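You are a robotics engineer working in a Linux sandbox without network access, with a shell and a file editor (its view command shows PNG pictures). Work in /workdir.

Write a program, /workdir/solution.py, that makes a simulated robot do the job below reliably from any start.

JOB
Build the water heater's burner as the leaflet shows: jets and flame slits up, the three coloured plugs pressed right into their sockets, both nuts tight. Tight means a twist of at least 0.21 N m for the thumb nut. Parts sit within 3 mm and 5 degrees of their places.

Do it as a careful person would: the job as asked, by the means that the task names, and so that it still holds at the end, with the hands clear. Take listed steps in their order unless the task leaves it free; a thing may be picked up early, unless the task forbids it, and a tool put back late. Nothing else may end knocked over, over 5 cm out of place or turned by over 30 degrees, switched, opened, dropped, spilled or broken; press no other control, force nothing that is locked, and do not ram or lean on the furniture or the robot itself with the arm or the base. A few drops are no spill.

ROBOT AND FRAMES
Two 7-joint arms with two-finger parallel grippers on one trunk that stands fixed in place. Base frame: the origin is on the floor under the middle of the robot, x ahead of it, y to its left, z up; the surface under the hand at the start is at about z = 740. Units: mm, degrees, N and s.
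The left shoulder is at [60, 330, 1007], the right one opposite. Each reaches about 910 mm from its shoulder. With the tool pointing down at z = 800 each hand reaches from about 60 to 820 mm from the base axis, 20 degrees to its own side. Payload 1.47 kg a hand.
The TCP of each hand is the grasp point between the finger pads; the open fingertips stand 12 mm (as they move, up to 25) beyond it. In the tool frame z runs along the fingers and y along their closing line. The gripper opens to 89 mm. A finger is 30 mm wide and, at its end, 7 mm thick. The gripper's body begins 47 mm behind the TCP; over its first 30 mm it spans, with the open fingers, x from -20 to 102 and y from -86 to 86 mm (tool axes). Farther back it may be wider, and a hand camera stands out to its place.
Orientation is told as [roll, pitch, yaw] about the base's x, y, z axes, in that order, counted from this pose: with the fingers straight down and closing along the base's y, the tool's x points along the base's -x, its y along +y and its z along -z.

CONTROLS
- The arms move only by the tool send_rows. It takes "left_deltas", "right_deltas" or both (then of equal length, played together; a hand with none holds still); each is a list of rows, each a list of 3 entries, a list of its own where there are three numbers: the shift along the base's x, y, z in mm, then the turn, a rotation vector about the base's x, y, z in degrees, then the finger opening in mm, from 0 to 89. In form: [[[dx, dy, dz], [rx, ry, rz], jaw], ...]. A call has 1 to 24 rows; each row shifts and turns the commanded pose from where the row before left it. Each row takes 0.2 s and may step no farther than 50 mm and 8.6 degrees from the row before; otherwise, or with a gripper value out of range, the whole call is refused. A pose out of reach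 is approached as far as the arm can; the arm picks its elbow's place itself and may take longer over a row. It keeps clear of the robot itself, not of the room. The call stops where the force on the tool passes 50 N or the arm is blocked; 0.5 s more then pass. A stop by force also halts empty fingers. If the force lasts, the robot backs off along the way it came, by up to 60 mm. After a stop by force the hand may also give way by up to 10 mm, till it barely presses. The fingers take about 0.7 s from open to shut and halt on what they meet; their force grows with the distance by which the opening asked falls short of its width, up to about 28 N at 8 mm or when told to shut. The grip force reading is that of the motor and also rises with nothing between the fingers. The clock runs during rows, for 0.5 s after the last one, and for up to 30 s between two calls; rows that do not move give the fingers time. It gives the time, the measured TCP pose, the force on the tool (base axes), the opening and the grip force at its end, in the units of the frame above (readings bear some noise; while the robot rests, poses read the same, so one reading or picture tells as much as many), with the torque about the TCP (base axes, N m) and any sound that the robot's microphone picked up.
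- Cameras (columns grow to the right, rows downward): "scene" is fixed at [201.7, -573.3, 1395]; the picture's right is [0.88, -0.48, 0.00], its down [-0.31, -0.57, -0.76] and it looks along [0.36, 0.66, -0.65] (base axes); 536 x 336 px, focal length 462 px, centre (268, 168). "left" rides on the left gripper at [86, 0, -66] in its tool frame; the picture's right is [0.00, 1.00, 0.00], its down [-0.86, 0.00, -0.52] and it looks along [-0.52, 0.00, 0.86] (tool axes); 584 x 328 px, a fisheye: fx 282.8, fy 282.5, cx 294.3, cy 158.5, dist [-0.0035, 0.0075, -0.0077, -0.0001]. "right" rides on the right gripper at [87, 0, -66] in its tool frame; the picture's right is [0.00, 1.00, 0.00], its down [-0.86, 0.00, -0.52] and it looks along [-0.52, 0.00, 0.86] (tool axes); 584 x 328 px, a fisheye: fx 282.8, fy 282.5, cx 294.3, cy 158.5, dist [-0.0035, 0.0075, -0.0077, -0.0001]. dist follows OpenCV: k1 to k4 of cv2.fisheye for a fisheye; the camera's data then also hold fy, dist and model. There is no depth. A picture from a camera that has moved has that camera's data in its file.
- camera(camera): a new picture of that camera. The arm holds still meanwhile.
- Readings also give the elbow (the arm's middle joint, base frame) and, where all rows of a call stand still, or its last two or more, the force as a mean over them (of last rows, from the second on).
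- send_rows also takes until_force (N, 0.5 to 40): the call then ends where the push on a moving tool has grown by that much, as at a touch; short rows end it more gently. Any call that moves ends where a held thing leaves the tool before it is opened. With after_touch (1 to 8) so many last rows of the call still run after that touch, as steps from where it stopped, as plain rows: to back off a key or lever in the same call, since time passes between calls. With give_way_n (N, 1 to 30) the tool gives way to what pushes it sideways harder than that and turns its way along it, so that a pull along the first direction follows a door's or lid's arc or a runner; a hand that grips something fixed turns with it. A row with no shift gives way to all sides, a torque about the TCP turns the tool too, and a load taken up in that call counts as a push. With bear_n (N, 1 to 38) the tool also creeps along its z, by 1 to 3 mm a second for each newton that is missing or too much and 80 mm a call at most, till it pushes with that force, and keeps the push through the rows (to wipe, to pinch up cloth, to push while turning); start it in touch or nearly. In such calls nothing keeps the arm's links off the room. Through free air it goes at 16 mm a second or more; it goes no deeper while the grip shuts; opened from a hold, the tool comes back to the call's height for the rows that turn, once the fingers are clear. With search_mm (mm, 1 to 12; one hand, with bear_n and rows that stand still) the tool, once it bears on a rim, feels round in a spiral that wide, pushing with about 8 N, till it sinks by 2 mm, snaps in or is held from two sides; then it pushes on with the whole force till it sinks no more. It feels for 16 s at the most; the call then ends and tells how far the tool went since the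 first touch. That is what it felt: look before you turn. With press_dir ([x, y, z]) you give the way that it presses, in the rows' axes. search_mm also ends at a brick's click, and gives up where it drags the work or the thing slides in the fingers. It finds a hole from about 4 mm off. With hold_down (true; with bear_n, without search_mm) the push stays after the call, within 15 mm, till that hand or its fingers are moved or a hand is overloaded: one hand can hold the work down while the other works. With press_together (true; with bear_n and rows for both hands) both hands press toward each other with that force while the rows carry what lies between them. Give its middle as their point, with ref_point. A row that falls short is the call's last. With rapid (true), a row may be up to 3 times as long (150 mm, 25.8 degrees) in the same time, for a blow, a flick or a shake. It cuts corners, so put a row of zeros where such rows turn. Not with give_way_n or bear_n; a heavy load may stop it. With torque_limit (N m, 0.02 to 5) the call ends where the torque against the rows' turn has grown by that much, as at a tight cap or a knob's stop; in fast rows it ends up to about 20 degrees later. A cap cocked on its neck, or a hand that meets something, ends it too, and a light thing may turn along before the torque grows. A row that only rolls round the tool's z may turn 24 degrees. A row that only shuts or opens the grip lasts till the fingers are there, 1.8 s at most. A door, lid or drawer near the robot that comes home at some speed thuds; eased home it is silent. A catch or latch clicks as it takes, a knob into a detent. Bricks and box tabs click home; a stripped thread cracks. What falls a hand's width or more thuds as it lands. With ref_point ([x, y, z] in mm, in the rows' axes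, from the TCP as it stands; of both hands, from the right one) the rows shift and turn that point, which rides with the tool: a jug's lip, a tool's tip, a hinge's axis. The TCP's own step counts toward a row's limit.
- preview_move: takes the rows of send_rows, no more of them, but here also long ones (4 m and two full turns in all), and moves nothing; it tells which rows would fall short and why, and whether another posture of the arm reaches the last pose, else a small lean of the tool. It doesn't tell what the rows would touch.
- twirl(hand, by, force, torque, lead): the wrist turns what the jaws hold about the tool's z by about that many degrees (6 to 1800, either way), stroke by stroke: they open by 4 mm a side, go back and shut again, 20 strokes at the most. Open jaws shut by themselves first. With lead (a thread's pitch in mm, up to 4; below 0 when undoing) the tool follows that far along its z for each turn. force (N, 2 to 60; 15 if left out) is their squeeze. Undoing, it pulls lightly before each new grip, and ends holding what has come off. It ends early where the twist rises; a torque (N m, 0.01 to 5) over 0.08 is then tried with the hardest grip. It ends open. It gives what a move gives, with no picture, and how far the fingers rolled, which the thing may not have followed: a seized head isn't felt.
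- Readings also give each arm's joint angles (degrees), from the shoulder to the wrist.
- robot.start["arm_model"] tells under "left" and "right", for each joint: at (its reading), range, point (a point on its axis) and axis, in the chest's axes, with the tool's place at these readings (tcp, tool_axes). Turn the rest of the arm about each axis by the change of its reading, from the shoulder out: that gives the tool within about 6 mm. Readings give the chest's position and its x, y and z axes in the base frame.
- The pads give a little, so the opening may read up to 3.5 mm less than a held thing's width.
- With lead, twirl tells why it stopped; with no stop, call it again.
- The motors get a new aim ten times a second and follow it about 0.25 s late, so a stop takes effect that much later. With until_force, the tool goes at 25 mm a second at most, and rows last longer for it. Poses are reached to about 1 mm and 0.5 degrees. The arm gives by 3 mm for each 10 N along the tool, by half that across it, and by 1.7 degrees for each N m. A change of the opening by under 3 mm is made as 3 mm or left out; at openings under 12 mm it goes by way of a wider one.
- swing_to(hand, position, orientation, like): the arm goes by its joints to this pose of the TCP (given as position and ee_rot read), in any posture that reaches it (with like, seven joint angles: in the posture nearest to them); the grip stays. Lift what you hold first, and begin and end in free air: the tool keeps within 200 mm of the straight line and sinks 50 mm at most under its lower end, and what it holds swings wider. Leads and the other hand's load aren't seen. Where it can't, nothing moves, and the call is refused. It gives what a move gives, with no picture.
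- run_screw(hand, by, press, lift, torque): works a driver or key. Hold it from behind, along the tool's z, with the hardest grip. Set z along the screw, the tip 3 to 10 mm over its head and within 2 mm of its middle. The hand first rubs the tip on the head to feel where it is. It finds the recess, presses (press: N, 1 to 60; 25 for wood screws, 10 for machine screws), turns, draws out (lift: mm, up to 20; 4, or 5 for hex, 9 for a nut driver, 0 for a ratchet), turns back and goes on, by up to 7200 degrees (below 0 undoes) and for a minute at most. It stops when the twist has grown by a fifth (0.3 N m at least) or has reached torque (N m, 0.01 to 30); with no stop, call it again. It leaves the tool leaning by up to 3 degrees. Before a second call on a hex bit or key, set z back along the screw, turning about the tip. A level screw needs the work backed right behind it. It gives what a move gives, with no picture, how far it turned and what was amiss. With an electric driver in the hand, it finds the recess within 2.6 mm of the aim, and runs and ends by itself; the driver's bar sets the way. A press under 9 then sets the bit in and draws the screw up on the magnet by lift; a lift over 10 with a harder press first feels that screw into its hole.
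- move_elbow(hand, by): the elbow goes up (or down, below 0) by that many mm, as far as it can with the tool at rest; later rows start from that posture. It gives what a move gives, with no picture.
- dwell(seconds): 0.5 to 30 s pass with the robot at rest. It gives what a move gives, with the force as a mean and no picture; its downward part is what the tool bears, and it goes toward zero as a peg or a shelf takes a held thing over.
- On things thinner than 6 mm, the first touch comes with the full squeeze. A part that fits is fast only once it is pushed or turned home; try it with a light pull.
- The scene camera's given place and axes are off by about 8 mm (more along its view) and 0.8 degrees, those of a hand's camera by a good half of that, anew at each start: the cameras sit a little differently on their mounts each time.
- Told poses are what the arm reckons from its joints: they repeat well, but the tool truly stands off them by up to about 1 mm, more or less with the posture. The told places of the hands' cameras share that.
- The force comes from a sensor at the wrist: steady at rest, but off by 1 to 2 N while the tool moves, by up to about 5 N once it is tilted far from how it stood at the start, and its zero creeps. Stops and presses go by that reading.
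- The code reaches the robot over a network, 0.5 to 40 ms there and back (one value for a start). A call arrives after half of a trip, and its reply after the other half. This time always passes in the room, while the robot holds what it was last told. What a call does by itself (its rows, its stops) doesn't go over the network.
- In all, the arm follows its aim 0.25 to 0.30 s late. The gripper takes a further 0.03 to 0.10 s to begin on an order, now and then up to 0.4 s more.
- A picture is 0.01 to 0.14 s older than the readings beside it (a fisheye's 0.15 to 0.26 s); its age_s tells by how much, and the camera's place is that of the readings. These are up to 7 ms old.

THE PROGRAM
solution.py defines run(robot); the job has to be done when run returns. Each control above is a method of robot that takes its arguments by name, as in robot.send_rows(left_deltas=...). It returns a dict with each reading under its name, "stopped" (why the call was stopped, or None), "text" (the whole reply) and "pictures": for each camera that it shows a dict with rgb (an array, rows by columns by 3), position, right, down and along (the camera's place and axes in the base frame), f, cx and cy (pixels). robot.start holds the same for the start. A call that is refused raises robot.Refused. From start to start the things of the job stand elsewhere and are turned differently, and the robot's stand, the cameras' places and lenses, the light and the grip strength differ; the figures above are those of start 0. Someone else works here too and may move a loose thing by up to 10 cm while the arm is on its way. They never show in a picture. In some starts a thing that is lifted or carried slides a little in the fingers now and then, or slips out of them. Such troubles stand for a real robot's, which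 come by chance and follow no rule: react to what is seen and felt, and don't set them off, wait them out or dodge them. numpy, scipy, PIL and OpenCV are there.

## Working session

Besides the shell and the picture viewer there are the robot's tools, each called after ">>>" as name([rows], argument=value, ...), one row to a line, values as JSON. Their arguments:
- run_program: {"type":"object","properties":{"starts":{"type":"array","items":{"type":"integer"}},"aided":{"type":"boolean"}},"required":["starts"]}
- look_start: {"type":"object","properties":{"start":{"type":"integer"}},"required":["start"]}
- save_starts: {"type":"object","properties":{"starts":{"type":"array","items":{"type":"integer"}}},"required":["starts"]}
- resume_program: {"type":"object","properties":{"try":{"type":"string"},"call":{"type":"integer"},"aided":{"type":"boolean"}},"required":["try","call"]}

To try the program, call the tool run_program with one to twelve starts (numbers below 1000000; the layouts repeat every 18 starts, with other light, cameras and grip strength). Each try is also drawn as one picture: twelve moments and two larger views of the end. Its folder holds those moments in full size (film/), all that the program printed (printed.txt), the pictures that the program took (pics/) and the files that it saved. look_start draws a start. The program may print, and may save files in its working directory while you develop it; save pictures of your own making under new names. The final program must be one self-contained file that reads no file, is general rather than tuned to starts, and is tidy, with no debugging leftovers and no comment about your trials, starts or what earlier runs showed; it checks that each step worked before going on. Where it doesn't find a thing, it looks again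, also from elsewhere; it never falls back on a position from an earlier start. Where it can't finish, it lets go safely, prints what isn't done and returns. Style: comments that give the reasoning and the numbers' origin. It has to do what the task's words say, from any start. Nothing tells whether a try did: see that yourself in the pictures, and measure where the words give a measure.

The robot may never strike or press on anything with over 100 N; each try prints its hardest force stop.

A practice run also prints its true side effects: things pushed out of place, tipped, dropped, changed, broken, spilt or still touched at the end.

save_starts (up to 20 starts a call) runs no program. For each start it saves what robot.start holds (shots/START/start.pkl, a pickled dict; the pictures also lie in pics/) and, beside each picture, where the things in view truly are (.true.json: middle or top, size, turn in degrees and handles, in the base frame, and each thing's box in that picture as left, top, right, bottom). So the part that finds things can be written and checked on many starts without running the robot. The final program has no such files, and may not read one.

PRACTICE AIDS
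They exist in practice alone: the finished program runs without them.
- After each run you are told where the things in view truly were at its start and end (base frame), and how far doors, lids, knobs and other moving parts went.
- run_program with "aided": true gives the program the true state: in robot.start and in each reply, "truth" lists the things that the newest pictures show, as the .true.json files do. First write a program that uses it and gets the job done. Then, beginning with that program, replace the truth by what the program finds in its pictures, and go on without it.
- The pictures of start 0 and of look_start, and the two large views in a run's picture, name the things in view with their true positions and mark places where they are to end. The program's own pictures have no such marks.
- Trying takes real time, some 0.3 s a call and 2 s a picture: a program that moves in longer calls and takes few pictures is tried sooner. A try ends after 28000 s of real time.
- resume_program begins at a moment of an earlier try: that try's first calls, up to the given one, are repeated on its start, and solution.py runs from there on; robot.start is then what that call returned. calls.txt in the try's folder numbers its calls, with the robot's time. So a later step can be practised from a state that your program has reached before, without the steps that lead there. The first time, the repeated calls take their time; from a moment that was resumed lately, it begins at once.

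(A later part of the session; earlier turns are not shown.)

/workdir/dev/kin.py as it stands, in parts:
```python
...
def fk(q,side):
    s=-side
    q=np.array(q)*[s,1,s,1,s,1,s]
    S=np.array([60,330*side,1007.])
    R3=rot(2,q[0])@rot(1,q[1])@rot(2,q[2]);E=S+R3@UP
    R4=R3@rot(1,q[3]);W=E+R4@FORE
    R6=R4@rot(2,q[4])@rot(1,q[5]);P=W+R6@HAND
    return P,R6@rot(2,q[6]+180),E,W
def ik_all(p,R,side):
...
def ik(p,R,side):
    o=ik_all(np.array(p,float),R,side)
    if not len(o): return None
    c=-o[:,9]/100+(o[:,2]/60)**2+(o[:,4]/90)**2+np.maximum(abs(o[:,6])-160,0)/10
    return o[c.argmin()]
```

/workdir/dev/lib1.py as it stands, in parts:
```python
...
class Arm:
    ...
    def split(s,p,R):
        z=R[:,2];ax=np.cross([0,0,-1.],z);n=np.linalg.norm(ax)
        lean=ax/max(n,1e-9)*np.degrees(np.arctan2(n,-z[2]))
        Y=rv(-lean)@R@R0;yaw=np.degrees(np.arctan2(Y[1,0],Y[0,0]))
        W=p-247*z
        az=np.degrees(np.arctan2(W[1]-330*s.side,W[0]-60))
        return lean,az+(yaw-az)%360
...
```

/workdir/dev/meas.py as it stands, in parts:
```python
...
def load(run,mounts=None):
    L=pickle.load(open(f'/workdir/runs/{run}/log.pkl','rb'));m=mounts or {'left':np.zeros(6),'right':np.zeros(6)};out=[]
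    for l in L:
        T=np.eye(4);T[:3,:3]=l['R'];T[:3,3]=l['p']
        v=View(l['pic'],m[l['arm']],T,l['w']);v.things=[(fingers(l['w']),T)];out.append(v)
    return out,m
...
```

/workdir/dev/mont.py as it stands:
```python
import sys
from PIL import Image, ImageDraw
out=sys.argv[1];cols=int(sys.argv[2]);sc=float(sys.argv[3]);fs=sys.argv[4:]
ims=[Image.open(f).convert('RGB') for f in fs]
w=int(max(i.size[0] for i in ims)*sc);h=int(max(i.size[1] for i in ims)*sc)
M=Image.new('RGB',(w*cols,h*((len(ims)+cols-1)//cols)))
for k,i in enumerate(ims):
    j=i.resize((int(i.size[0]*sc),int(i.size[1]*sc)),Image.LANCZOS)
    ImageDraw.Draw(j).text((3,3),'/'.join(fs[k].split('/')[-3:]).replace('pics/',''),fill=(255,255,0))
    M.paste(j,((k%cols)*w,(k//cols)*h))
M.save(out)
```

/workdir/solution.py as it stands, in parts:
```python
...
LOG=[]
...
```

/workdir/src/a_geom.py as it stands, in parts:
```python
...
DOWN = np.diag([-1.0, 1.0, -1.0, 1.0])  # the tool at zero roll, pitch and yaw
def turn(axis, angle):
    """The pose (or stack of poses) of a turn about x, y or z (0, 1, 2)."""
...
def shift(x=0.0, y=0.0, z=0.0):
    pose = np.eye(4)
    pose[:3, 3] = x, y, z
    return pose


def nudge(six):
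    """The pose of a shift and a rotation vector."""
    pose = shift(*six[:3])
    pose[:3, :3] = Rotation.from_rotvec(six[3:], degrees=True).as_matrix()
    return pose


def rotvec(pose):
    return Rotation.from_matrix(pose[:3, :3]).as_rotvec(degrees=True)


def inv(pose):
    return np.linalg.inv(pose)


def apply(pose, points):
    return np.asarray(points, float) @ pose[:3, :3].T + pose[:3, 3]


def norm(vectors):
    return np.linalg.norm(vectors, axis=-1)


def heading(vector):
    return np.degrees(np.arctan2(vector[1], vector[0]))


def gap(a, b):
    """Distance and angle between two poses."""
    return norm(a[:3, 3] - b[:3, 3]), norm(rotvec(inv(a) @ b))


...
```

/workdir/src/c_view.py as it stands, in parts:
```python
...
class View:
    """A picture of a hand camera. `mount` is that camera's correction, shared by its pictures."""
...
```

View /tmp/b.png

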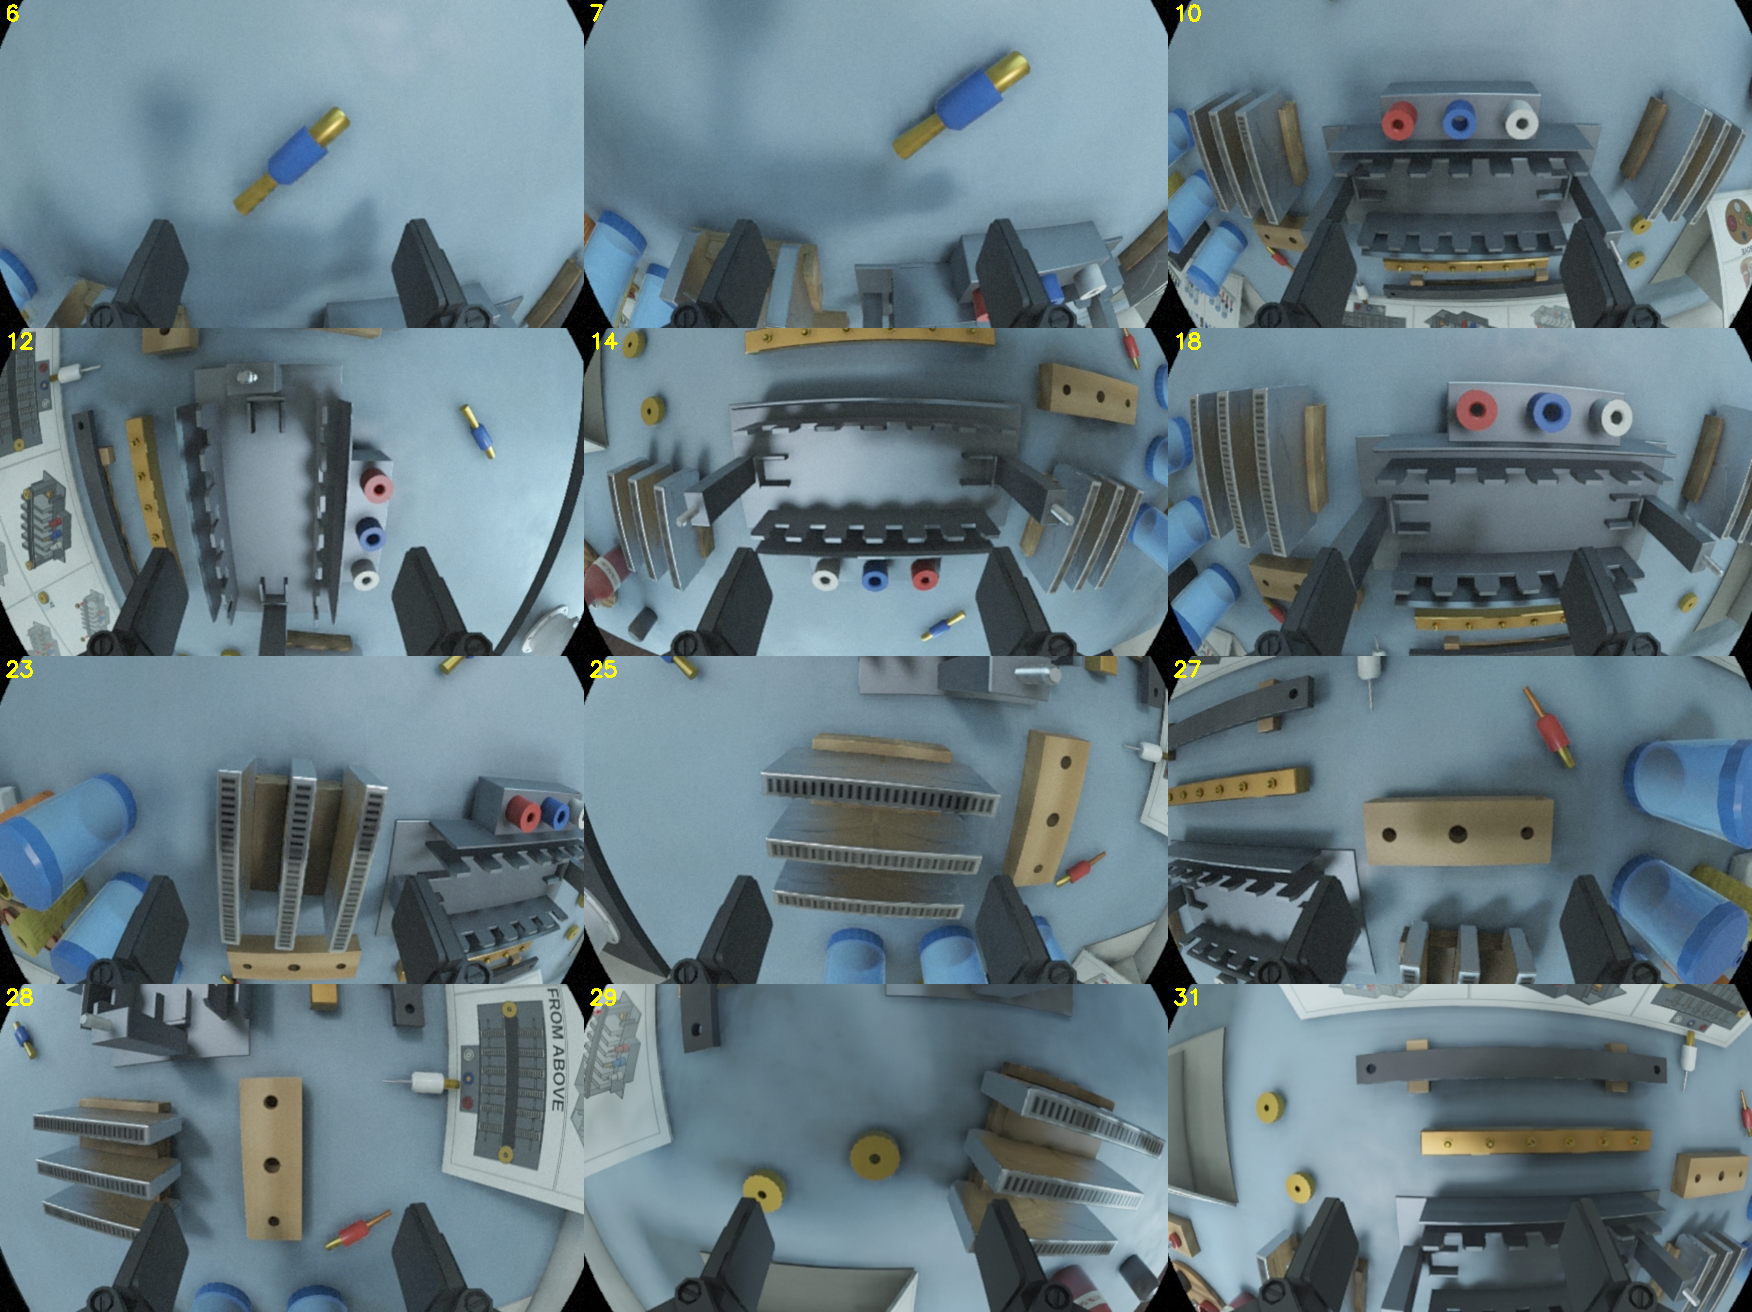

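```bash
cd /workdir && export OPENBLAS_NUM_THREADS=1 && python3 dev/mont.py /tmp/a.png 3 1.0 $(for i in 0 1 2 3 4 5 6 7 8 9 10 11; do echo shots/$i/pics/000_scene.png; done) && python3 - <<'E'
import json,glob
for s in range(18):
    T={}
    for c in ('scene','left','right'):
        for t in json.load(open(f'shots/{s}/pics/000_{c}.true.json'))['things']:
            T[(t['name'],tuple(t['centre']))]=t
    print(s,'; '.join(f"{k[0].split()[-1] if k[0]!='probe block' else 'PB'} {int(k[1][0])},{int(k[1][1])},{int(t['yaw'])}" for k,t in sorted(T.items()) if k[0] not in('burner bar',)))
E
```

```text
0 frame 482,-1,163; strap 791,0,-90; probe 493,-178,-73; manifold 677,-31,-87; nozzle 386,-179,122; block 476,212,-86; plug 732,-26,60; nut 586,187,-3; nut 685,122,-138; bottle 498,360,-90
1 frame 552,-51,-109; strap 841,-50,-90; probe 514,-263,146; manifold 743,-78,58; pot 438,315,90; nozzle 823,-241,150; block 543,179,-85; plug 713,-212,90; nut 657,288,1; nut 713,58,-78
2 frame 485,-97,-173; strap 792,-39,-86; housing 553,-400,90; probe 729,-169,118; manifold 669,-28,-101; nozzle 630,-321,72; block 503,-276,-69; plug 779,-276,175; nut 608,55,-53; nut 619,119,140
3 frame 502,25,8; strap 786,58,-95; housing 553,-300,90; probe 683,58,132; manifold 730,50,-90; nozzle 685,-52,89; block 535,-151,-78; plug 644,-146,-142; nut 721,206,-66; nut 795,306,-2
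4 frame 517,-166,18; strap 807,-147,-89; probe 761,-379,106; manifold 735,-141,-94; nozzle 769,-309,-8; block 459,55,-115; plug 857,-390,146; nut 615,86,53; nut 702,27,86; bottle 498,210,-90
5 frame 428,-113,22; strap 731,-173,-90; probe 631,-24,104; manifold 679,-95,-91; nozzle 609,-92,77; block 429,120,-117; plug 641,-220,11; nut 577,83,162; nut 688,155,124; bottle 448,260,-90
6 frame 573,56,-89; strap 741,105,-88; housing 503,-300,90; probe 596,-200,-98; manifold 686,46,-93; nozzle 797,-169,161; block 484,-144,-85; plug 716,-140,-50; nut 643,263,37; nut 709,279,-149
7 frame 525,51,-85; strap 734,54,-89; housing 503,-300,90; probe 625,-244,4; manifold 657,77,-78; nozzle 731,-123,-53; block 479,-188,-91; plug 748,-215,-38; nut 605,255,87; nut 730,253,88
8 frame 469,-94,-173; strap 734,-39,-94; probe 721,-264,149; manifold 644,-32,-87; nozzle 464,-232,-79; block 469,196,-84; plug 676,-187,-73; nut 589,109,90; nut 674,182,-30; bottle 448,310,-90
9 frame 605,-100,-90; strap 782,-75,-94; handle 593,425,90; stand 448,425,-90; probe 784,-354,177; manifold 717,-104,-91; nozzle 624,-257,175; plug 799,-251,-55; nut 664,62,-173; nut 698,120,-55
10 frame 605,-50,-90; strap 800,-26,-91; housing 553,-400,90; probe 610,-345,89; manifold 744,-48,-85; nozzle 485,-67,21; block 573,-248,-91; plug 662,-324,-90; nut 706,126,-127; nut 755,199,145
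11 frame 456,-40,-28; strap 741,-50,-90; probe 741,-254,-67; manifold 641,19,-88; nozzle 691,-130,-43; cartridge 503,-479,90; plug 655,-175,137; nut 498,243,126; nut 566,257,50; bottle 448,310,-90
12 frame 555,50,-90; strap 739,72,-88; housing 503,-300,90; probe 714,-210,31; manifold 682,54,-89; nozzle 384,-27,-46; block 523,-150,-96; plug 757,-92,159; nut 637,264,80; nut 710,290,-73
13 frame 571,-44,-86; strap 743,-5,-85; housing 503,-400,90; probe 741,-213,34; manifold 680,-50,-90; nozzle 684,-254,-90; block 417,-177,-88; plug 764,-320,56; nut 561,138,67; nut 700,178,115
14 frame 555,-50,-90; strap 741,2,-89; probe 390,-276,125; manifold 673,-49,-94; nozzle 370,-54,-122; block 406,156,-105; plug 705,-239,62; nut 512,204,85; nut 602,116,104; bottle 448,310,-90
15 frame 555,50,-90; strap 740,37,-90; housing 503,-300,90; housing 593,-300,90; probe 384,-219,41; manifold 371,39,-104; nozzle 680,94,25; plug 683,-102,-46; nut 674,212,-42; nut 733,214,128
16 frame 555,-50,-90; strap 758,-29,-92; housing 503,-400,90; probe 721,-214,102; manifold 680,-45,-99; nozzle 400,-276,84; block 533,-258,-90; plug 628,-324,122; nut 696,98,111; nut 749,129,80
17 frame 506,-114,-94; strap 729,-88,-89; probe 725,-383,-110; manifold 674,-83,-94; nozzle 401,-332,154; block 477,90,-68; plug 734,-292,154; nut 618,138,123; nut 646,72,109; bottle 448,260,-90
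```

View /tmp/a.png

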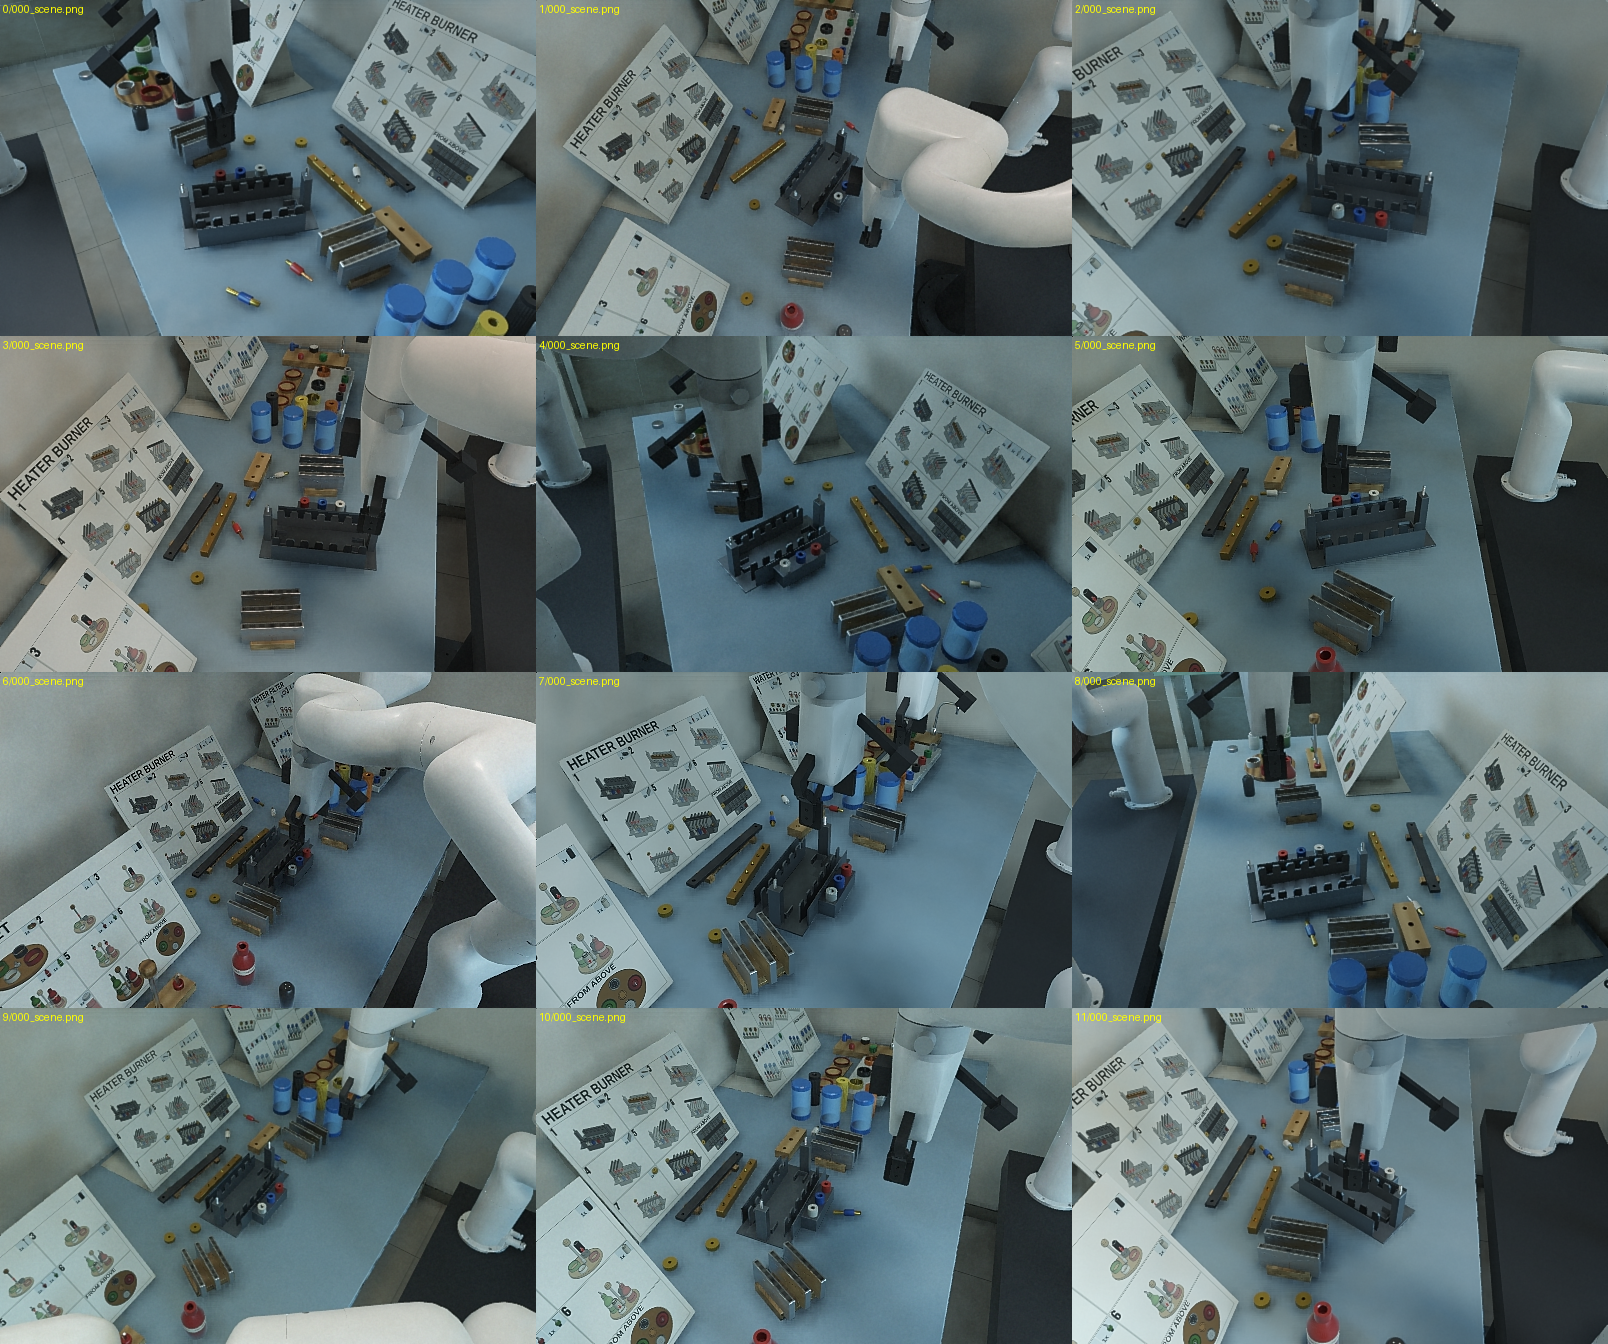

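```bash
cd /workdir && export OPENBLAS_NUM_THREADS=1 && ls runs/006_start12 && python3 - <<'E'
import pickle,json,glob
for r in ('005_start12','006_start12','007_start5'):
    L=pickle.load(open(f'runs/{r}/log.pkl','rb'));T={}
    for l in L:
        tr=l['truth']
        if isinstance(tr,dict): tr=tr.get('things',tr)
        for t in tr or []:
            T[(t['name'],tuple(round(c/20) for c in t['centre']))]=t
    if r!='006_start12':
      for k,t in sorted(T.items()):
        if 'bar' not in k[0]: print(r,t['name'],t['centre'],t['size'],t['yaw'],t['foot_top_z'])
s=set()
for i in range(18):
    for c in ('scene','left','right'):
        for t in json.load(open(f'shots/{i}/pics/000_{c}.true.json'))['things']:
            if t['name']=='burner frame': s.add(tuple(t['foot_top_z']))
print(s)
for i in range(18):
    d=pickle.load(open(f'shots/{i}/start.pkl','rb'))
    print(i,d['left_position'],d['left_ee_rot'],d['right_position'],d['right_ee_rot'],d['chest position'], round(d['pictures']['left']['f'],1))
print(d.keys(),d['pictures']['left'].keys())
E
```

```text
calls.txt
film
film.png
log.pkl
pics
printed.txt
solution.py
005_start12 burner frame [555.0, 50.0, 794.0] [250.0, 152.0, 107.0] -90.0 [740.0, 847.0]
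005_start12 burner leaflet [880.0, 47.0, 873.0] [420.0, 193.0, 265.0] -90.0 [740.0, 1005.0]
005_start12 clamp strap [739.0, 72.0, 756.0] [250.0, 22.0, 9.0] -88.0 [752.0, 761.0]
005_start12 filter housing [503.0, -300.0, 793.0] [57.0, 57.0, 106.0] 90.0 [740.0, 846.0]
005_start12 filter housing [683.0, -300.0, 793.0] [57.0, 57.0, 106.0] 90.0 [740.0, 846.0]
005_start12 flame probe [714.0, -210.0, 747.0] [15.0, 15.0, 60.0] 31.0 [740.0, 755.0]
005_start12 jet manifold [682.0, 54.0, 753.0] [190.0, 18.0, 26.0] -89.0 [740.0, 766.0]
005_start12 pilot nozzle [384.0, -27.0, 747.0] [15.0, 15.0, 60.0] -46.0 [740.0, 755.0]
005_start12 probe block [648.0, -150.0, 751.0] [116.0, 40.0, 23.0] -90.0 [740.0, 763.0]
005_start12 slotted block [523.0, -150.0, 751.0] [96.0, 80.0, 22.0] -96.0 [740.0, 762.0]
005_start12 slotted block [532.0, 263.0, 751.0] [96.0, 80.0, 22.0] -101.0 [740.0, 762.0]
005_start12 spark plug [757.0, -92.0, 748.0] [15.0, 15.0, 60.0] 159.0 [734.0, 763.0]
005_start12 strap rest [739.0, 72.0, 746.0] [176.0, 40.0, 12.0] -88.0 [740.0, 752.0]
005_start12 thumb nut [637.0, 264.0, 747.0] [28.0, 28.0, 14.0] 80.0 [740.0, 754.0]
005_start12 thumb nut [710.0, 290.0, 747.0] [28.0, 28.0, 14.0] -73.0 [740.0, 754.0]
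005_start12 vinegar bottle [448.0, 410.0, 793.0] [48.0, 48.0, 106.0] -90.0 [740.0, 846.0]
007_start5 burner frame [428.0, -113.0, 794.0] [250.0, 152.0, 107.0] 22.0 [740.0, 847.0]
007_start5 burner leaflet [885.0, -80.0, 873.0] [420.0, 193.0, 265.0] -93.0 [740.0, 1005.0]
007_start5 clamp strap [731.0, -173.0, 756.0] [250.0, 22.0, 9.0] -90.0 [752.0, 761.0]
007_start5 flame probe [631.0, -24.0, 747.0] [15.0, 15.0, 60.0] 104.0 [740.0, 755.0]
007_start5 jet manifold [679.0, -95.0, 753.0] [190.0, 18.0, 26.0] -91.0 [740.0, 766.0]
007_start5 pilot nozzle [609.0, -92.0, 747.0] [15.0, 15.0, 60.0] 77.0 [740.0, 755.0]
007_start5 slotted block [429.0, 120.0, 751.0] [96.0, 80.0, 22.0] -117.0 [740.0, 762.0]
007_start5 slotted block [438.0, -306.0, 751.0] [96.0, 80.0, 22.0] -87.0 [740.0, 762.0]
007_start5 spark plug [641.0, -220.0, 747.0] [15.0, 15.0, 60.0] 11.0 [740.0, 755.0]
007_start5 strap rest [731.0, -173.0, 746.0] [176.0, 40.0, 12.0] -90.0 [740.0, 752.0]
007_start5 thumb nut [577.0, 83.0, 747.0] [28.0, 28.0, 14.0] 162.0 [740.0, 754.0]
007_start5 thumb nut [688.0, 155.0, 747.0] [28.0, 28.0, 14.0] 124.0 [740.0, 754.0]
007_start5 vinegar bottle [448.0, 260.0, 793.0] [48.0, 48.0, 106.0] -90.0 [740.0, 846.0]
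{(740.0, 847.0)}
0 [430.6, 170.3, 1017.6] [0.1, 0.0, -0.1] [361.0, -150.6, 1095.9] [0.0, 0.1, 0.0] [0.0, -0.1, 1007.1] 282.8
1 [434.9, 159.4, 1002.1] [0.0, 0.0, 0.1] [438.4, -248.0, 1008.2] [-0.1, 0.0, -0.1] [-0.0, 0.0, 1006.9] 282.8
2 [495.9, 84.2, 1053.0] [0.0, 0.0, 0.0] [502.1, -255.9, 995.2] [0.0, 0.0, 0.0] [-0.3, 0.0, 1007.0] 282.8
3 [411.1, 212.9, 1059.9] [0.0, 0.0, 0.0] [436.8, -152.5, 1040.4] [0.0, 0.0, 0.1] [-0.2, -0.0, 1006.9] 282.8
4 [461.2, 33.3, 995.6] [-0.1, -0.1, 0.0] [402.0, -344.6, 1072.5] [0.0, 0.0, 0.0] [0.2, 0.1, 1007.0] 282.8
5 [447.4, 118.3, 1040.9] [0.0, 0.0, 0.1] [403.7, -227.1, 1101.1] [0.0, -0.2, -0.1] [0.1, -0.1, 1007.1] 282.8
6 [401.4, 231.2, 1069.2] [0.0, 0.0, 0.1] [439.1, -145.9, 996.5] [-0.3, -0.1, 0.3] [-0.2, 0.1, 1007.1] 282.8
7 [419.6, 195.7, 1056.1] [-0.1, 0.0, 0.0] [429.2, -172.6, 1014.1] [0.0, 0.0, 0.2] [0.2, 0.0, 1007.1] 282.8
8 [433.2, 161.9, 1027.0] [0.0, 0.0, -0.1] [425.4, -182.8, 1082.7] [0.0, -0.1, 0.0] [-0.0, 0.1, 1007.0] 282.8
9 [388.7, 559.2, 1090.4] [0.0, 0.0, 0.0] [408.0, -219.1, 1080.3] [0.0, -0.1, 0.1] [-0.2, 0.0, 1006.9] 282.8
10 [373.2, 117.4, 1077.1] [0.0, -0.1, -0.1] [406.0, -222.1, 1038.2] [0.0, -0.1, 0.0] [-0.0, 0.0, 1007.0] 282.8
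11 [420.1, 195.4, 1033.8] [0.0, -0.1, 0.1] [342.6, -614.1, 992.7] [0.0, 0.0, 0.0] [-0.1, 0.1, 1007.0] 282.8
12 [418.8, 197.2, 1062.9] [0.0, 0.0, 0.0] [450.8, -106.4, 1020.6] [0.0, 0.0, 0.0] [0.1, -0.0, 1006.9] 282.8
13 [437.7, 150.5, 1063.0] [0.0, 0.0, 0.1] [427.0, -177.8, 999.4] [0.0, 0.0, 0.1] [-0.1, -0.0, 1007.0] 282.8
14 [492.4, 206.2, 997.3] [0.0, 0.0, 0.0] [412.5, -210.1, 1022.9] [0.0, 0.0, 0.0] [-0.0, 0.1, 1007.1] 282.8
15 [405.6, 222.9, 1085.3] [0.0, 0.0, 0.1] [592.5, -246.8, 998.9] [0.0, 0.0, 0.1] [0.2, 0.1, 1007.3] 282.8
16 [444.2, 132.6, 993.2] [0.1, -0.1, 0.1] [529.5, -248.5, 994.1] [0.0, 0.0, 0.0] [0.1, 0.0, 1007.0] 282.8
17 [384.9, 70.9, 1063.3] [0.0, 0.0, 0.0] [400.7, -230.9, 1096.8] [0.0, 0.0, 0.0] [0.1, 0.2, 1007.0] 282.8
dict_keys(['stopped', 'text', 't', 'left_position', 'left_ee_rot', 'left_ft_force', 'left_ft_torque', 'left_grip_width', 'left_gripper_force', 'left_joint angles', 'left_elbow', 'right_position', 'right_ee_rot', 'right_ft_force', 'right_ft_torque', 'right_grip_width', 'right_gripper_force', 'right_joint angles', 'right_elbow', 'chest position', 'chest axes', 'pictures', 'arm_model']) dict_keys(['position', 'right', 'down', 'along', 'f', 'cx', 'cy', 'fy', 'dist', 'model', 'age_s', 'rgb'])
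```

```bash
cd /workdir && export OPENBLAS_NUM_THREADS=1 && cat > /tmp/t.py <<'E'
import re,time
exec(open('dev/kin.py').read())
R0=np.diag([-1.,1,-1])
for f in ('runs/006_start12/printed.txt','runs/005_start12/printed.txt'):
  for l in open(f):
    m=re.search(r' p \[(.*?)\] rpy \[(.*?)\].* q \[(.*?)\]',l)
    if not m or not l.startswith('pic'): continue
    p,r,q=[np.array(g.split(),float) for g in m.groups()]
    R=Rot.from_euler('xyz',r,degrees=True).as_matrix()@R0
    side=min((1,-1),key=lambda s:np.linalg.norm(fk(q,s)[0]-p))
    t=time.time();o=ik(p,R,side);dt=time.time()-t
    a=ik_all(p,R,side)
    print(side,p.round(),r.round(),q,o[:7].round(),o[-1].round(),len(a))
print(dt)
E
python3 /tmp/t.py | cut -c1-200
```

```text
-1 [ 450. -131. 1021.] [  0. -45.  90.] [  6. -14.   0. 132.  50.  66.  73.] [ 12. -13.  -4. 132.  49.  65.  74.] 380.0 245
-1 [ 450. -131. 1021.] [  0. -45.  90.] [  6. -14.   0. 132.  50.  66.  73.] [ 12. -13.  -4. 132.  49.  65.  74.] 380.0 245
-1 [ 451. -131. 1021.] [  0. -45.  90.] [  6. -14.   0. 132.  50.  66.  73.] [ 12. -13.  -4. 132.  49.  65.  74.] 380.0 245
-1 [ 450. -131. 1021.] [  0. -45.  90.] [  6. -14.   0. 132.  50.  66.  73.] [ 11. -13.  -4. 132.  49.  65.  74.] 380.0 245
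-1 [ 450. -131. 1021.] [  0. -45.  90.] [  6. -14.   0. 132.  50.  66.  73.] [ 11. -13.  -4. 132.  49.  65.  74.] 380.0 245
1 [683.  69. 823.] [ 0.  0. 91.] [ 43.  56. -36.  66.  32.  68. -81.] [ 22.  50.   1.  67.  -1.  63. -66.] 602.0 64
1 [683.  68. 929.] [ 0.  0. 91.] [ 41.  51. -36.  55.  28.  82. -78.] [ 22.  46.   1.  55.  -1.  78. -66.] 623.0 70
1 [574.  65. 803.] [ 0. -0. 90.] [ 59.  39. -38. 100.  29.  52. -81.] [ 26.  32.   1. 101.  -1.  47. -62.] 505.0 79
1 [574.  65. 817.] [ 0.  0. 90.] [ 60.  38. -39.  99.  29.  53. -81.] [ 26.  31.   2. 101.  -1.  49. -62.] 506.0 79
-1 [394. -36. 820.] [ -0.  50. -46.] [  32.   25.  -12.  119.   52.   74. -146.] [  13.   24.    9.  119.   45.   68. -142.] 434.0 181
-1 [392. -35. 930.] [ -0.  50. -46.] [  30.   12.  -11.  117.   46.   82. -135.] [  23.   12.   -4.  117.   45.   81. -134.] 444.0 201
-1 [473.  50. 846.] [  0. -40.  -0.] [ 54.  18.  -6. 124. -71.  28. -70.] [ 54.  18.  -7. 124. -71.  28. -70.] 416.0 244
-1 [473.  49. 812.] [  1. -40.  -1.] [ 54.  22.  -8. 123. -78.  26. -61.] [ 60.  22. -13. 123. -76.  25. -62.] 418.0 267
-1 [444.  44. 846.] [  0. -40.  -0.] [ 55.  14.  -5. 128. -72.  30. -67.] [ 66.  15. -17. 128. -69.  28. -68.] 395.0 248
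-1 [ 527. -121.  860.] [-0.  0. -6.] [  37.   16.  -14.  116.    5.   50. -154.] [  24.   16.    1.  116.   -1.   49. -150.] 450.0 139
-1 [ 527. -116.  930.] [-1.  0. -6.] [  39.   11.  -15.  110.    3.   60. -152.] [  28.   11.   -3.  110.    0.   60. -150.] 472.0 129
-1 [574.   5. 868.] [ 0.  0. -0.] [  41.   33.  -10.   88.    7.   59. -150.] [  32.   33.    1.   88.   -1.   59. -146.] 548.0 57
-1 [574.   6. 880.] [-0. -0. -0.] [  41.   33.  -10.   87.    6.   61. -150.] [  33.   32.    1.   87.   -1.   61. -146.] 551.0 57
-1 [ 522. -150.  865.] [-0.  0. -6.] [  33.   12.  -12.  120.    3.   48. -155.] [  18.   12.    3.  119.   -1.   48. -152.] 434.0 145
-1 [ 523. -150.  930.] [-0.  0. -6.] [  35.    8.  -15.  114.    2.   58. -154.] [  16.    7.    6.  115.   -1.   58. -152.] 454.0 136
-1 [575. -27. 871.] [-0. -0.  0.] [  39.   30.  -10.   93.    6.   58. -153.] [  32.   30.   -2.   93.    1.   58. -150.] 533.0 59
-1 [573. -24. 880.] [-0. -0.  0.] [  39.   30.  -10.   92.    5.   59. -152.] [  33.   29.   -3.   92.    1.   59. -150.] 535.0 60
1 [741.  77. 825.] [  0. -15. -88.] [ 33.  67. -44.  47.  56.  76.  90.] [ 13.  60.   6.  50.  10.  65. 104.] 630.0 59
1 [740.  78. 930.] [  0. -15. -88.] [ 26.  66. -44.  28.  54.  90.  99.] [ 13.  61.   8.  32.   7.  82. 108.] 647.0 37
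1 [576.  56. 880.] [  0. -15. -90.] [ 71.  37. -58. 101.  53.  63.  82.] [ 23.  23.   1. 104.  18.  48. 102.] 494.0 122
1 [573.  56. 889.] [ -0. -15. -90.] [ 71.  36. -59. 101.  51.  64.  83.] [ 20.  22.   5. 104.  16.  49. 104.] 494.0 132
1 [635. 263. 818.] [ 0.  0. 90.] [  36.   36.  -34.  100.   25.   52. -100.] [  6.  31.   1. 101.   0.  49. -84.] 506.0 87
1 [636. 265. 930.] [ 0.  0. 90.] [ 37.  27. -38.  93.  19.  66. -96.] [  6.  23.   1.  93.   0.  64. -84.] 532.0 97
1 [573. 163. 894.] [-0.  0. 90.] [ 50.  21. -36. 107.  15.  57. -82.] [ 18.  17.   0. 107.   0.  55. -72.] 482.0 136
1 [574. 160. 872.] [ 0.  0. 91.] [ 47.  22. -32. 108.  15.  54. -81.] [ 20.  19.  -2. 108.   1.  52. -72.] 478.0 136
1 [573. 161. 910.] [ -0.   0. 125.] [  9.  16.  10. 106.  -3.  57. -34.] [ 15.  16.   3. 106.  -1.  57. -36.] 486.0 133
-1 [ 400. -180.  790.] [  0.   0. -30.] [  25.    2.   -1.  149.    0.   29. -126.] [  21.    2.    3.  149.   -0.   29. -126.] 297.0 213
-1 [ 400. -181.  790.] [  0.   0. -30.] [  25.    2.   -1.  149.    0.   29. -126.] [  16.    2.    8.  149.   -0.   29. -126.] 296.0 212
-1 [ 399. -180.  790.] [ -0.   0. -30.] [  24.    2.   -0.  149.    0.   29. -126.] [  19.    2.    4.  149.   -0.   29. -126.] 297.0 211
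-1 [ 400. -180.  790.] [ -0.   0. -30.] [  24.    2.   -0.  149.    0.   29. -126.] [  18.    2.    6.  149.   -0.   29. -126.] 298.0 209
-1 [ 400. -180.  790.] [  0.  -0. -30.] [  24.    2.    0.  150.   -0.   29. -126.] [  21.    2.    3.  149.   -0.   29. -126.] 296.0 211
-1 [ 401. -180.  789.] [ -0.   0. -30.] [  23.    2.    0.  149.   -0.   29. -126.] [  22.    2.    2.  149.   -0.   29. -126.] 298.0 211
-1 [413. -27. 780.] [ 0. 10. -0.] [  30.   22.    9.  122.    4.   45. -145.] [  37.   21.    1.  122.    8.   45. -148.] 424.0 149
-1 [427. -60. 790.] [  0. -10.   0.] [  36.   12.    1.  138.  -16.   23. -129.] [  40.   12.   -3.  139.  -14.   23. -130.] 349.0 186
-1 [382. -16. 776.] [-0. 15. 90.] [ 87.  28. -40. 122.  10.  48. 132.] [ 49.  22.  -1. 122. -13.  48. 148.] 423.0 155
-1 [384. -45. 773.] [  0.  15. -90.] [ 37.  11.   4. 143.  34.  19. -82.] [ 32.  11.   8. 143.  32.  18. -80.] 325.0 196
-1 [507.  50. 894.] [-0.  0. -0.] [  34.   26.    7.   94.   -4.   60. -137.] [  42.   26.   -2.   94.    1.   60. -140.] 529.0 66
-1 [558.  50. 898.] [ 0. 20.  0.] [  29.   55.   10.   45.    4.   96. -144.] [  31.   55.    4.   44.    8.   97. -146.] 638.0 67
-1 [555.  14. 891.] [ 0. 10. 90.] [ 70.  44. -47.  80.  23.  74. 113.] [ 39.  35.  -2.  80.  -7.  71. 130.] 570.0 87
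-1 [555.  66. 891.] [ -0.  10. -90.] [ 43.  32.  -9.  88.  16.  56. -62.] [ 34.  31.   3.  88.   8.  55. -58.] 546.0 82
-1 [568.  50. 890.] [   0.   10. -180.] [ 65.  34. -33.  91.  15.  52.  29.] [42. 30. -4. 91. -6. 51. 42.] 537.0 79
-1 [548.  22. 880.] [  0.  10. 135.] [ 72.  37. -42.  92.  16.  59.  73.] [ 39.  29.   0.  92. -12.  58.  90.] 535.0 80
-1 [548.  78. 880.] [  -0.   10. -135.] [ 57.  31. -21.  94.  16.  48. -15.] [39. 30.  1. 94.  1. 46. -6.] 528.0 81
-1 [531.  79. 880.] [ -0.  10. -45.] [  38.   36.   -1.   82.   12.   64. -102.] [  38.   36.   -0.   82.   11.   64. -102.] 566.0 75
1 [554.   0. 861.] [ 0. 10.  0.] [  28.   37.    5.   82.    2.   70. -149.] [  31.   37.    1.   82.    5.   70. -150.] 566.0 58
-1 [542. 100. 860.] [ 0. 10.  0.] [  36.   49.    6.   62.    2.   77. -140.] [  39.   49.    1.   62.    5.   77. -142.] 612.0 89
-1 [439.  51. 846.] [ -0. -35.   0.] [ 54.  14.  -3. 127. -62.  29. -76.] [ 62.  15. -12. 127. -59.  28. -78.] 400.0 233
1 [437.  -1. 845.] [ -0. -35.  10.] [ 49.   8.  -7. 137. -76.  17. -78.] [ 55.  10.  -7. 132. -61.  33. -70.] 377.0 230
-1 [436. 101. 845.] [ -0. -35. -10.] [ 60.  23.  -3. 114. -52.  41. -72.] [ 66.  23.  -9. 115. -49.  39. -74.] 453.0 176
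-1 [ 513. -151.  850.] [-0. 10. -0.] [  23.   18.   -3.  112.    5.   59. -163.] [  13.   18.    7.  112.    1.   59. -160.] 463.0 128
-1 [ 528. -150.  850.] [ -0.  10. 180.] [ 51.  11. -29. 129.   3.  32.  20.] [ 19.  10.   3. 129.  -8.  33.  28.] 394.0 167
-1 [ 523. -150.  847.] [  0.   5. -90.] [ 32.  13. -13. 122.  12.  43. -79.] [ 21.  13.  -1. 122.   8.  43. -76.] 421.0 170
-1 [ 523. -164.  873.] [-0. 15. 90.] [ 65.  20. -43. 114.  -0.  57. 113.] [ 25.  15.  -0. 114. -16.  58. 124.] 456.0 156
-1 [ 632. -150.  839.] [  0.  20. 180.] [ 39.  25. -21. 116.   3.  22.  19.] [ 23.  23.  -5. 116. -13.  22.  30.] 449.0 152
-1 [ 661. -158.  858.] [  0.  20. -90.] [ -1.  34.  14.  91.  14.  53. -88.] [  7.  34.   4.  91.  21.  54. -92.] 540.0 87
1 [637. 272. 819.] [-0. 10. 90.] [  36.   38.  -40.   99.   41.   57. -113.] [  1.  30.   1. 101.  12.  48. -96.] 504.0 88
1 [632. 250. 809.] [   0.   20. -180.] [ 63.  41. -56. 117.  61.  30. -32.] [ 11.  24.  -3. 122.  -6.  15.  14.] 423.0 185
1 [662. 120. 869.] [  -0.   20. -180.] [ 72.  47. -62. 102.  50.  42.  -8.] [ 23.  27.  -3. 105. -12.  31.  30.] 492.0 124
1 [701.  74. 894.] [  0.   0. -90.] [ 46.  65. -62.  50.  52.  87.  94.] [ 22.  51.  -0.  53.   0.  76. 112.] 627.0 70
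0.0004432201385498047
```

```bash
cd /workdir && export OPENBLAS_NUM_THREADS=1 && cat > src/f_arm.py <<'E'


# ---------------------------------------------------------------------------------------------
# The arms.
# ---------------------------------------------------------------------------------------------

# The links at zero joint angles, as robot.start["arm_model"] gives them.
UPPER, FORE, WRIST = np.array([[52.5, 0, 293], [-77.5, 0, 342.5], [-76, 0, 247]])
OPEN = 89.0


def shoulder(side):
    return np.array([60.0, 330.0 * side, 1007.0])


def posture(tool, side):
    """The easiest posture that reaches a pose, as (strain, last joint's angle), or None.

    The last joint's angle is tried in steps; the other six follow from it in closed form."""
    q7 = np.arange(-160, 161, 2.0)
    r6 = (tool @ turn(2, -q7 - 180))[:, :3, :3]
    reach = np.einsum("nji,nj->ni", r6, tool[:3, 3] - r6 @ WRIST - shoulder(side))
    length = norm(reach)
    bend = (length ** 2 - UPPER @ UPPER - FORE @ FORE) / (2 * norm(UPPER) * norm(FORE))
    q4 = np.degrees(np.arccos(np.clip(bend, -1, 1))) + heading(UPPER[::-2]) - heading(FORE[::-2])
    span = turn(1, -q4)[:, :3, :3] @ UPPER + FORE
    sine = -reach[:, 1] / span[:, 0]
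    q5 = np.degrees(np.arcsin(np.clip(sine, -1, 1)))
    q6 = np.degrees(np.arctan2(span[:, 0] * np.cos(np.radians(q5)), span[:, 2])
                    - np.arctan2(reach[:, 0], reach[:, 2]))
    q6 = (q6 + 140) % 360 - 140
    r3 = r6 @ (turn(1, -q6) @ turn(2, -q5) @ turn(1, -q4))[:, :3, :3]
    swivel = np.degrees(np.arcsin(r3[:, 2, 1]))
    # The arm is straight at 649 mm; the wrist is singular at q6 = 0; the last joint ends at 175.
    good = (length < 642) & (length > 250) & (abs(sine) < 1) & (q6 > 14) & (q6 < 165) & (abs(swivel) < 30)
    if not good.any():
        return None
    comfort = (swivel / 15) ** 2 + (q5 / 80) ** 2
    strain = (comfort + np.maximum(length - 600, 0) / 20 + np.maximum(abs(q7) - 140, 0) / 10
              + np.maximum(30 - q6, 0) / 10)
    best = np.argmin(np.where(good, comfort + length / 20, np.inf))
    return (strain[best], q7[best]) if abs(q7[best]) < 158 else None


def lean_and_yaw(tool):
    """An orientation as a yaw about the vertical, followed by the least lean (a rotation vector)."""
    axis = np.cross([0, 0, -1.0], tool[:3, 2])
    lean = axis / (norm(axis) + 1e-12) * heading([-tool[2, 2], norm(axis)])
    return lean, heading((nudge(np.r_[0, 0, 0, -lean]) @ tool @ DOWN)[:3, 0])


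def line(start, goal, side, step=40.0):
    """Poses along a straight line, in steps that fit into rows.

    The last joint cannot pass the yaw at which the camera points to the shoulder, so a wide
    turn goes the way round that avoids it."""
    (lean0, yaw0), (lean1, yaw1) = lean_and_yaw(start), lean_and_yaw(goal)
    sweep = (yaw1 - yaw0 + 180) % 360 - 180
    if abs(sweep) > 12:
        bearing0, bearing1 = (heading(apply(t, [0, 0, -WRIST[2]]) - shoulder(side)) for t in (start, goal))
        sweep = bearing1 + (yaw1 - bearing1) % 360 - bearing0 - (yaw0 - bearing0) % 360
    way = goal[:3, 3] - start[:3, 3]
    count = max(1, int(np.ceil(max(norm(way) / step, (norm(lean1 - lean0) + abs(sweep)) / 8))))
    return [nudge(np.r_[start[:3, 3] + t * way, lean0 + t * (lean1 - lean0)]) @ turn(2, yaw0 + t * sweep) @ DOWN
            for t in np.arange(1, count + 1) / count]


class Arm:
    def __init__(self, robot, name):
        self.robot, self.name, self.side = robot, name, 1 if name == "left" else -1
        self.mount = np.zeros(6)
        self.jaw = OPEN
        self.read(robot.start)

    def read(self, reply):
        self.tool = shift(*reply[self.name + "_position"])
        self.tool[:3, :3] = Rotation.from_euler("xyz", reply[self.name + "_ee_rot"], degrees=True).as_matrix()
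        self.tool = self.tool @ DOWN
        self.force = np.array(reply[self.name + "_ft_force"], float)
        self.torque = np.array(reply[self.name + "_ft_torque"], float)
        self.width = reply[self.name + "_grip_width"]
        self.stopped, self.text = reply["stopped"], reply["text"]

    def follow(self, poses, **options):
        """Sends rows through the poses. They count from the measured pose, so no error adds up."""
        rows = [[(b[:3, 3] - a[:3, 3]).tolist(), rotvec(b @ inv(a)).tolist(), float(self.jaw)]
                for a, b in zip([self.tool] + poses, poses)]
        for first in range(0, len(rows), 24):
            self.read(self.robot.send_rows(**{self.name + "_deltas": rows[first:first + 24]}, **options))
            if self.stopped:
                break
        return not self.stopped

    def go(self, goal, step=40.0, **options):
        return self.follow(line(self.tool, goal, self.side, step), **options)

    def rest(self, rows=2, **options):
        return self.follow([self.tool] * rows, **options)

    def look(self):
        self.rest(1)  # a picture is up to 0.26 s old, so the hand has to be still for that long
        picture = self.robot.camera(camera=self.name)["pictures"][self.name]
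        return View(picture, self.mount, self.tool, self.width)
E
cat > /tmp/t.py <<'E'
import re,time
exec(open('src/a_geom.py').read()+open('src/f_arm.py').read())
for f in ('runs/006_start12/printed.txt','runs/005_start12/printed.txt'):
  for l in open(f):
    m=re.search(r' p \[(.*?)\] rpy \[(.*?)\].* q \[(.*?)\]',l)
    if not m or not l.startswith('pic'): continue
    p,r,q=[np.array(g.split(),float) for g in m.groups()]
    T=shift(*p);T[:3,:3]=Rotation.from_euler('xyz',r,degrees=True).as_matrix();T=T@DOWN
    t=time.time();o=[posture(T,s) for s in (1,-1)];dt=time.time()-t
    print(p.round(),r.round(),q[6],[None if a is None else (round(float(a[0]),1),int(a[1])) for a in o])
print(dt)
E
python3 /tmp/t.py | cut -c1-200 | awk 'NR%2'
```

```text
[ 450. -131. 1021.] [  0. -45.  90.] 73.0 [None, (0.4, 76)]
[ 451. -131. 1021.] [  0. -45.  90.] 73.0 [None, (0.4, 76)]
[ 450. -131. 1021.] [  0. -45.  90.] 73.0 [None, (0.4, 76)]
[683.  68. 929.] [ 0.  0. 91.] -78.0 [(1.1, 66), None]
[574.  65. 817.] [ 0.  0. 90.] -81.0 [(0.0, 62), (0.0, 128)]
[392. -35. 930.] [ -0.  50. -46.] -135.0 [None, (0.3, -132)]
[473.  49. 812.] [  1. -40.  -1.] -61.0 [None, (1.6, -62)]
[ 527. -121.  860.] [-0.  0. -6.] -154.0 [(0.2, 142), (1.0, -150)]
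[574.   5. 868.] [ 0.  0. -0.] -150.0 [(0.8, 148), (0.6, -146)]
[ 522. -150.  865.] [-0.  0. -6.] -155.0 [(0.0, 140), (1.2, -152)]
[575. -27. 871.] [-0. -0.  0.] -153.0 [(0.6, 146), (1.0, -150)]
[741.  77. 825.] [  0. -15. -88.] 90.0 [(1.6, -102), None]
[576.  56. 880.] [  0. -15. -90.] 82.0 [(0.1, -104), (1.2, -48)]
[635. 263. 818.] [ 0.  0. 90.] -100.0 [(0.0, 84), None]
[573. 163. 894.] [-0.  0. 90.] -82.0 [(0.0, 72), None]
[573. 161. 910.] [ -0.   0. 125.] -34.0 [(0.0, 36), None]
[ 400. -181.  790.] [  0.   0. -30.] -126.0 [(1.4, 154), (0.1, -126)]
[ 400. -180.  790.] [ -0.   0. -30.] -126.0 [(1.4, 154), (0.1, -126)]
[ 401. -180.  789.] [ -0.   0. -30.] -126.0 [(1.4, 154), (0.1, -126)]
[427. -60. 790.] [  0. -10.   0.] -129.0 [(0.0, 122), (0.8, -134)]
[384. -45. 773.] [  0.  15. -90.] -82.0 [(1.0, -150), (1.6, -70)]
[558.  50. 898.] [ 0. 20.  0.] -144.0 [(1.6, 156), (2.5, -146)]
[555.  66. 891.] [ -0.  10. -90.] -62.0 [(0.0, -124), (0.0, -58)]
[548.  22. 880.] [  0.  10. 135.] 73.0 [(0.0, 16), (0.0, 90)]
[531.  79. 880.] [ -0.  10. -45.] -102.0 [None, (0.0, -102)]
[542. 100. 860.] [ 0. 10.  0.] -140.0 [None, (0.8, -142)]
[437.  -1. 845.] [ -0. -35.  10.] -78.0 [(0.8, 74), (2.5, -80)]
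[ 513. -151.  850.] [-0. 10. -0.] -163.0 [(1.1, 138), None]
[ 523. -150.  847.] [  0.   5. -90.] -79.0 [(0.7, -138), (0.0, -74)]
[ 632. -150.  839.] [  0.  20. 180.] 19.0 [(0.6, -52), (0.9, 28)]
[637. 272. 819.] [-0. 10. 90.] -113.0 [(0.0, 96), None]
[662. 120. 869.] [  -0.   20. -180.] -8.0 [(0.0, -30), (0.9, 48)]
0.0004067420959472656
```

```bash
cd /workdir && export OPENBLAS_NUM_THREADS=1 && cat > /tmp/tail.py <<'E'

import pickle
def over(x,y,z,yaw,pitch=31):
    return shift(x,y,z)@turn(2,yaw)@turn(1,pitch)@DOWN@shift(-86,0,66)
def run(robot):
    arms=[Arm(robot,n) for n in ('left','right')];LOG=[]
    def park(a): a.go(shift(280,520*a.side,1100)@turn(2,180+40*a.side)@DOWN)
    def pic(a):
        a.rest(1);r=robot.camera(camera=a.name)
        LOG.append(dict(arm=a.name,tool=a.tool,w=a.width,pic=r['pictures'][a.name],truth=r.get('truth')))
    for a in arms:
        a.go(shift(z=max(0,1060-a.tool[2,3]))@a.tool);park(a);print(a.stopped,a.tool[:3,3])
    for a in arms:
        for x,y in ((400,390),(400,220),(400,50),(580,50),(580,220),(580,390),(760,390),(760,220),(760,50)):
            g=over(x,y*a.side,1150,180)
            ok=a.go(g);print(a.name,x,y,posture(g,a.side),a.stopped,np.round(gap(g,a.tool),2),'out of reach' in a.text)
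            pic(a)
        park(a)
    # close views of the frame
    fr=[t for l in LOG for t in (l['truth']['things'] if isinstance(l['truth'],dict) else l['truth']) if t['name']=='burner frame'][0]
    x,y,_=fr['centre']
    for a in arms:
        b=heading(np.array([x,y,0])-shoulder(a.side))
        a.go(over(x,y,1060,b+180))
        for yaw,pitch,d in ((180,31,0),(90,15,50),(50,0,100),(270,15,50),(310,0,100)):
            g=shift(x,y,980)@turn(2,b+yaw)@shift(-d)@turn(1,pitch)@DOWN@shift(-86,0,66)
            if posture(g,a.side) is None: print('no',yaw);continue
            a.go(g);e=[np.round(gap(g,a.tool),2)]
            if yaw in (90,310):
                for k in range(3): a.go(g);e.append(np.round(gap(g,a.tool),2))
            print(a.name,yaw,a.stopped,e);pic(a)
        a.go(shift(z=100)@a.tool);park(a)
    pickle.dump(LOG,open('log.pkl','wb'))
E
cat src/a_geom.py src/c_view.py src/f_arm.py /tmp/tail.py > solution.py
```

```text
(no output)
```

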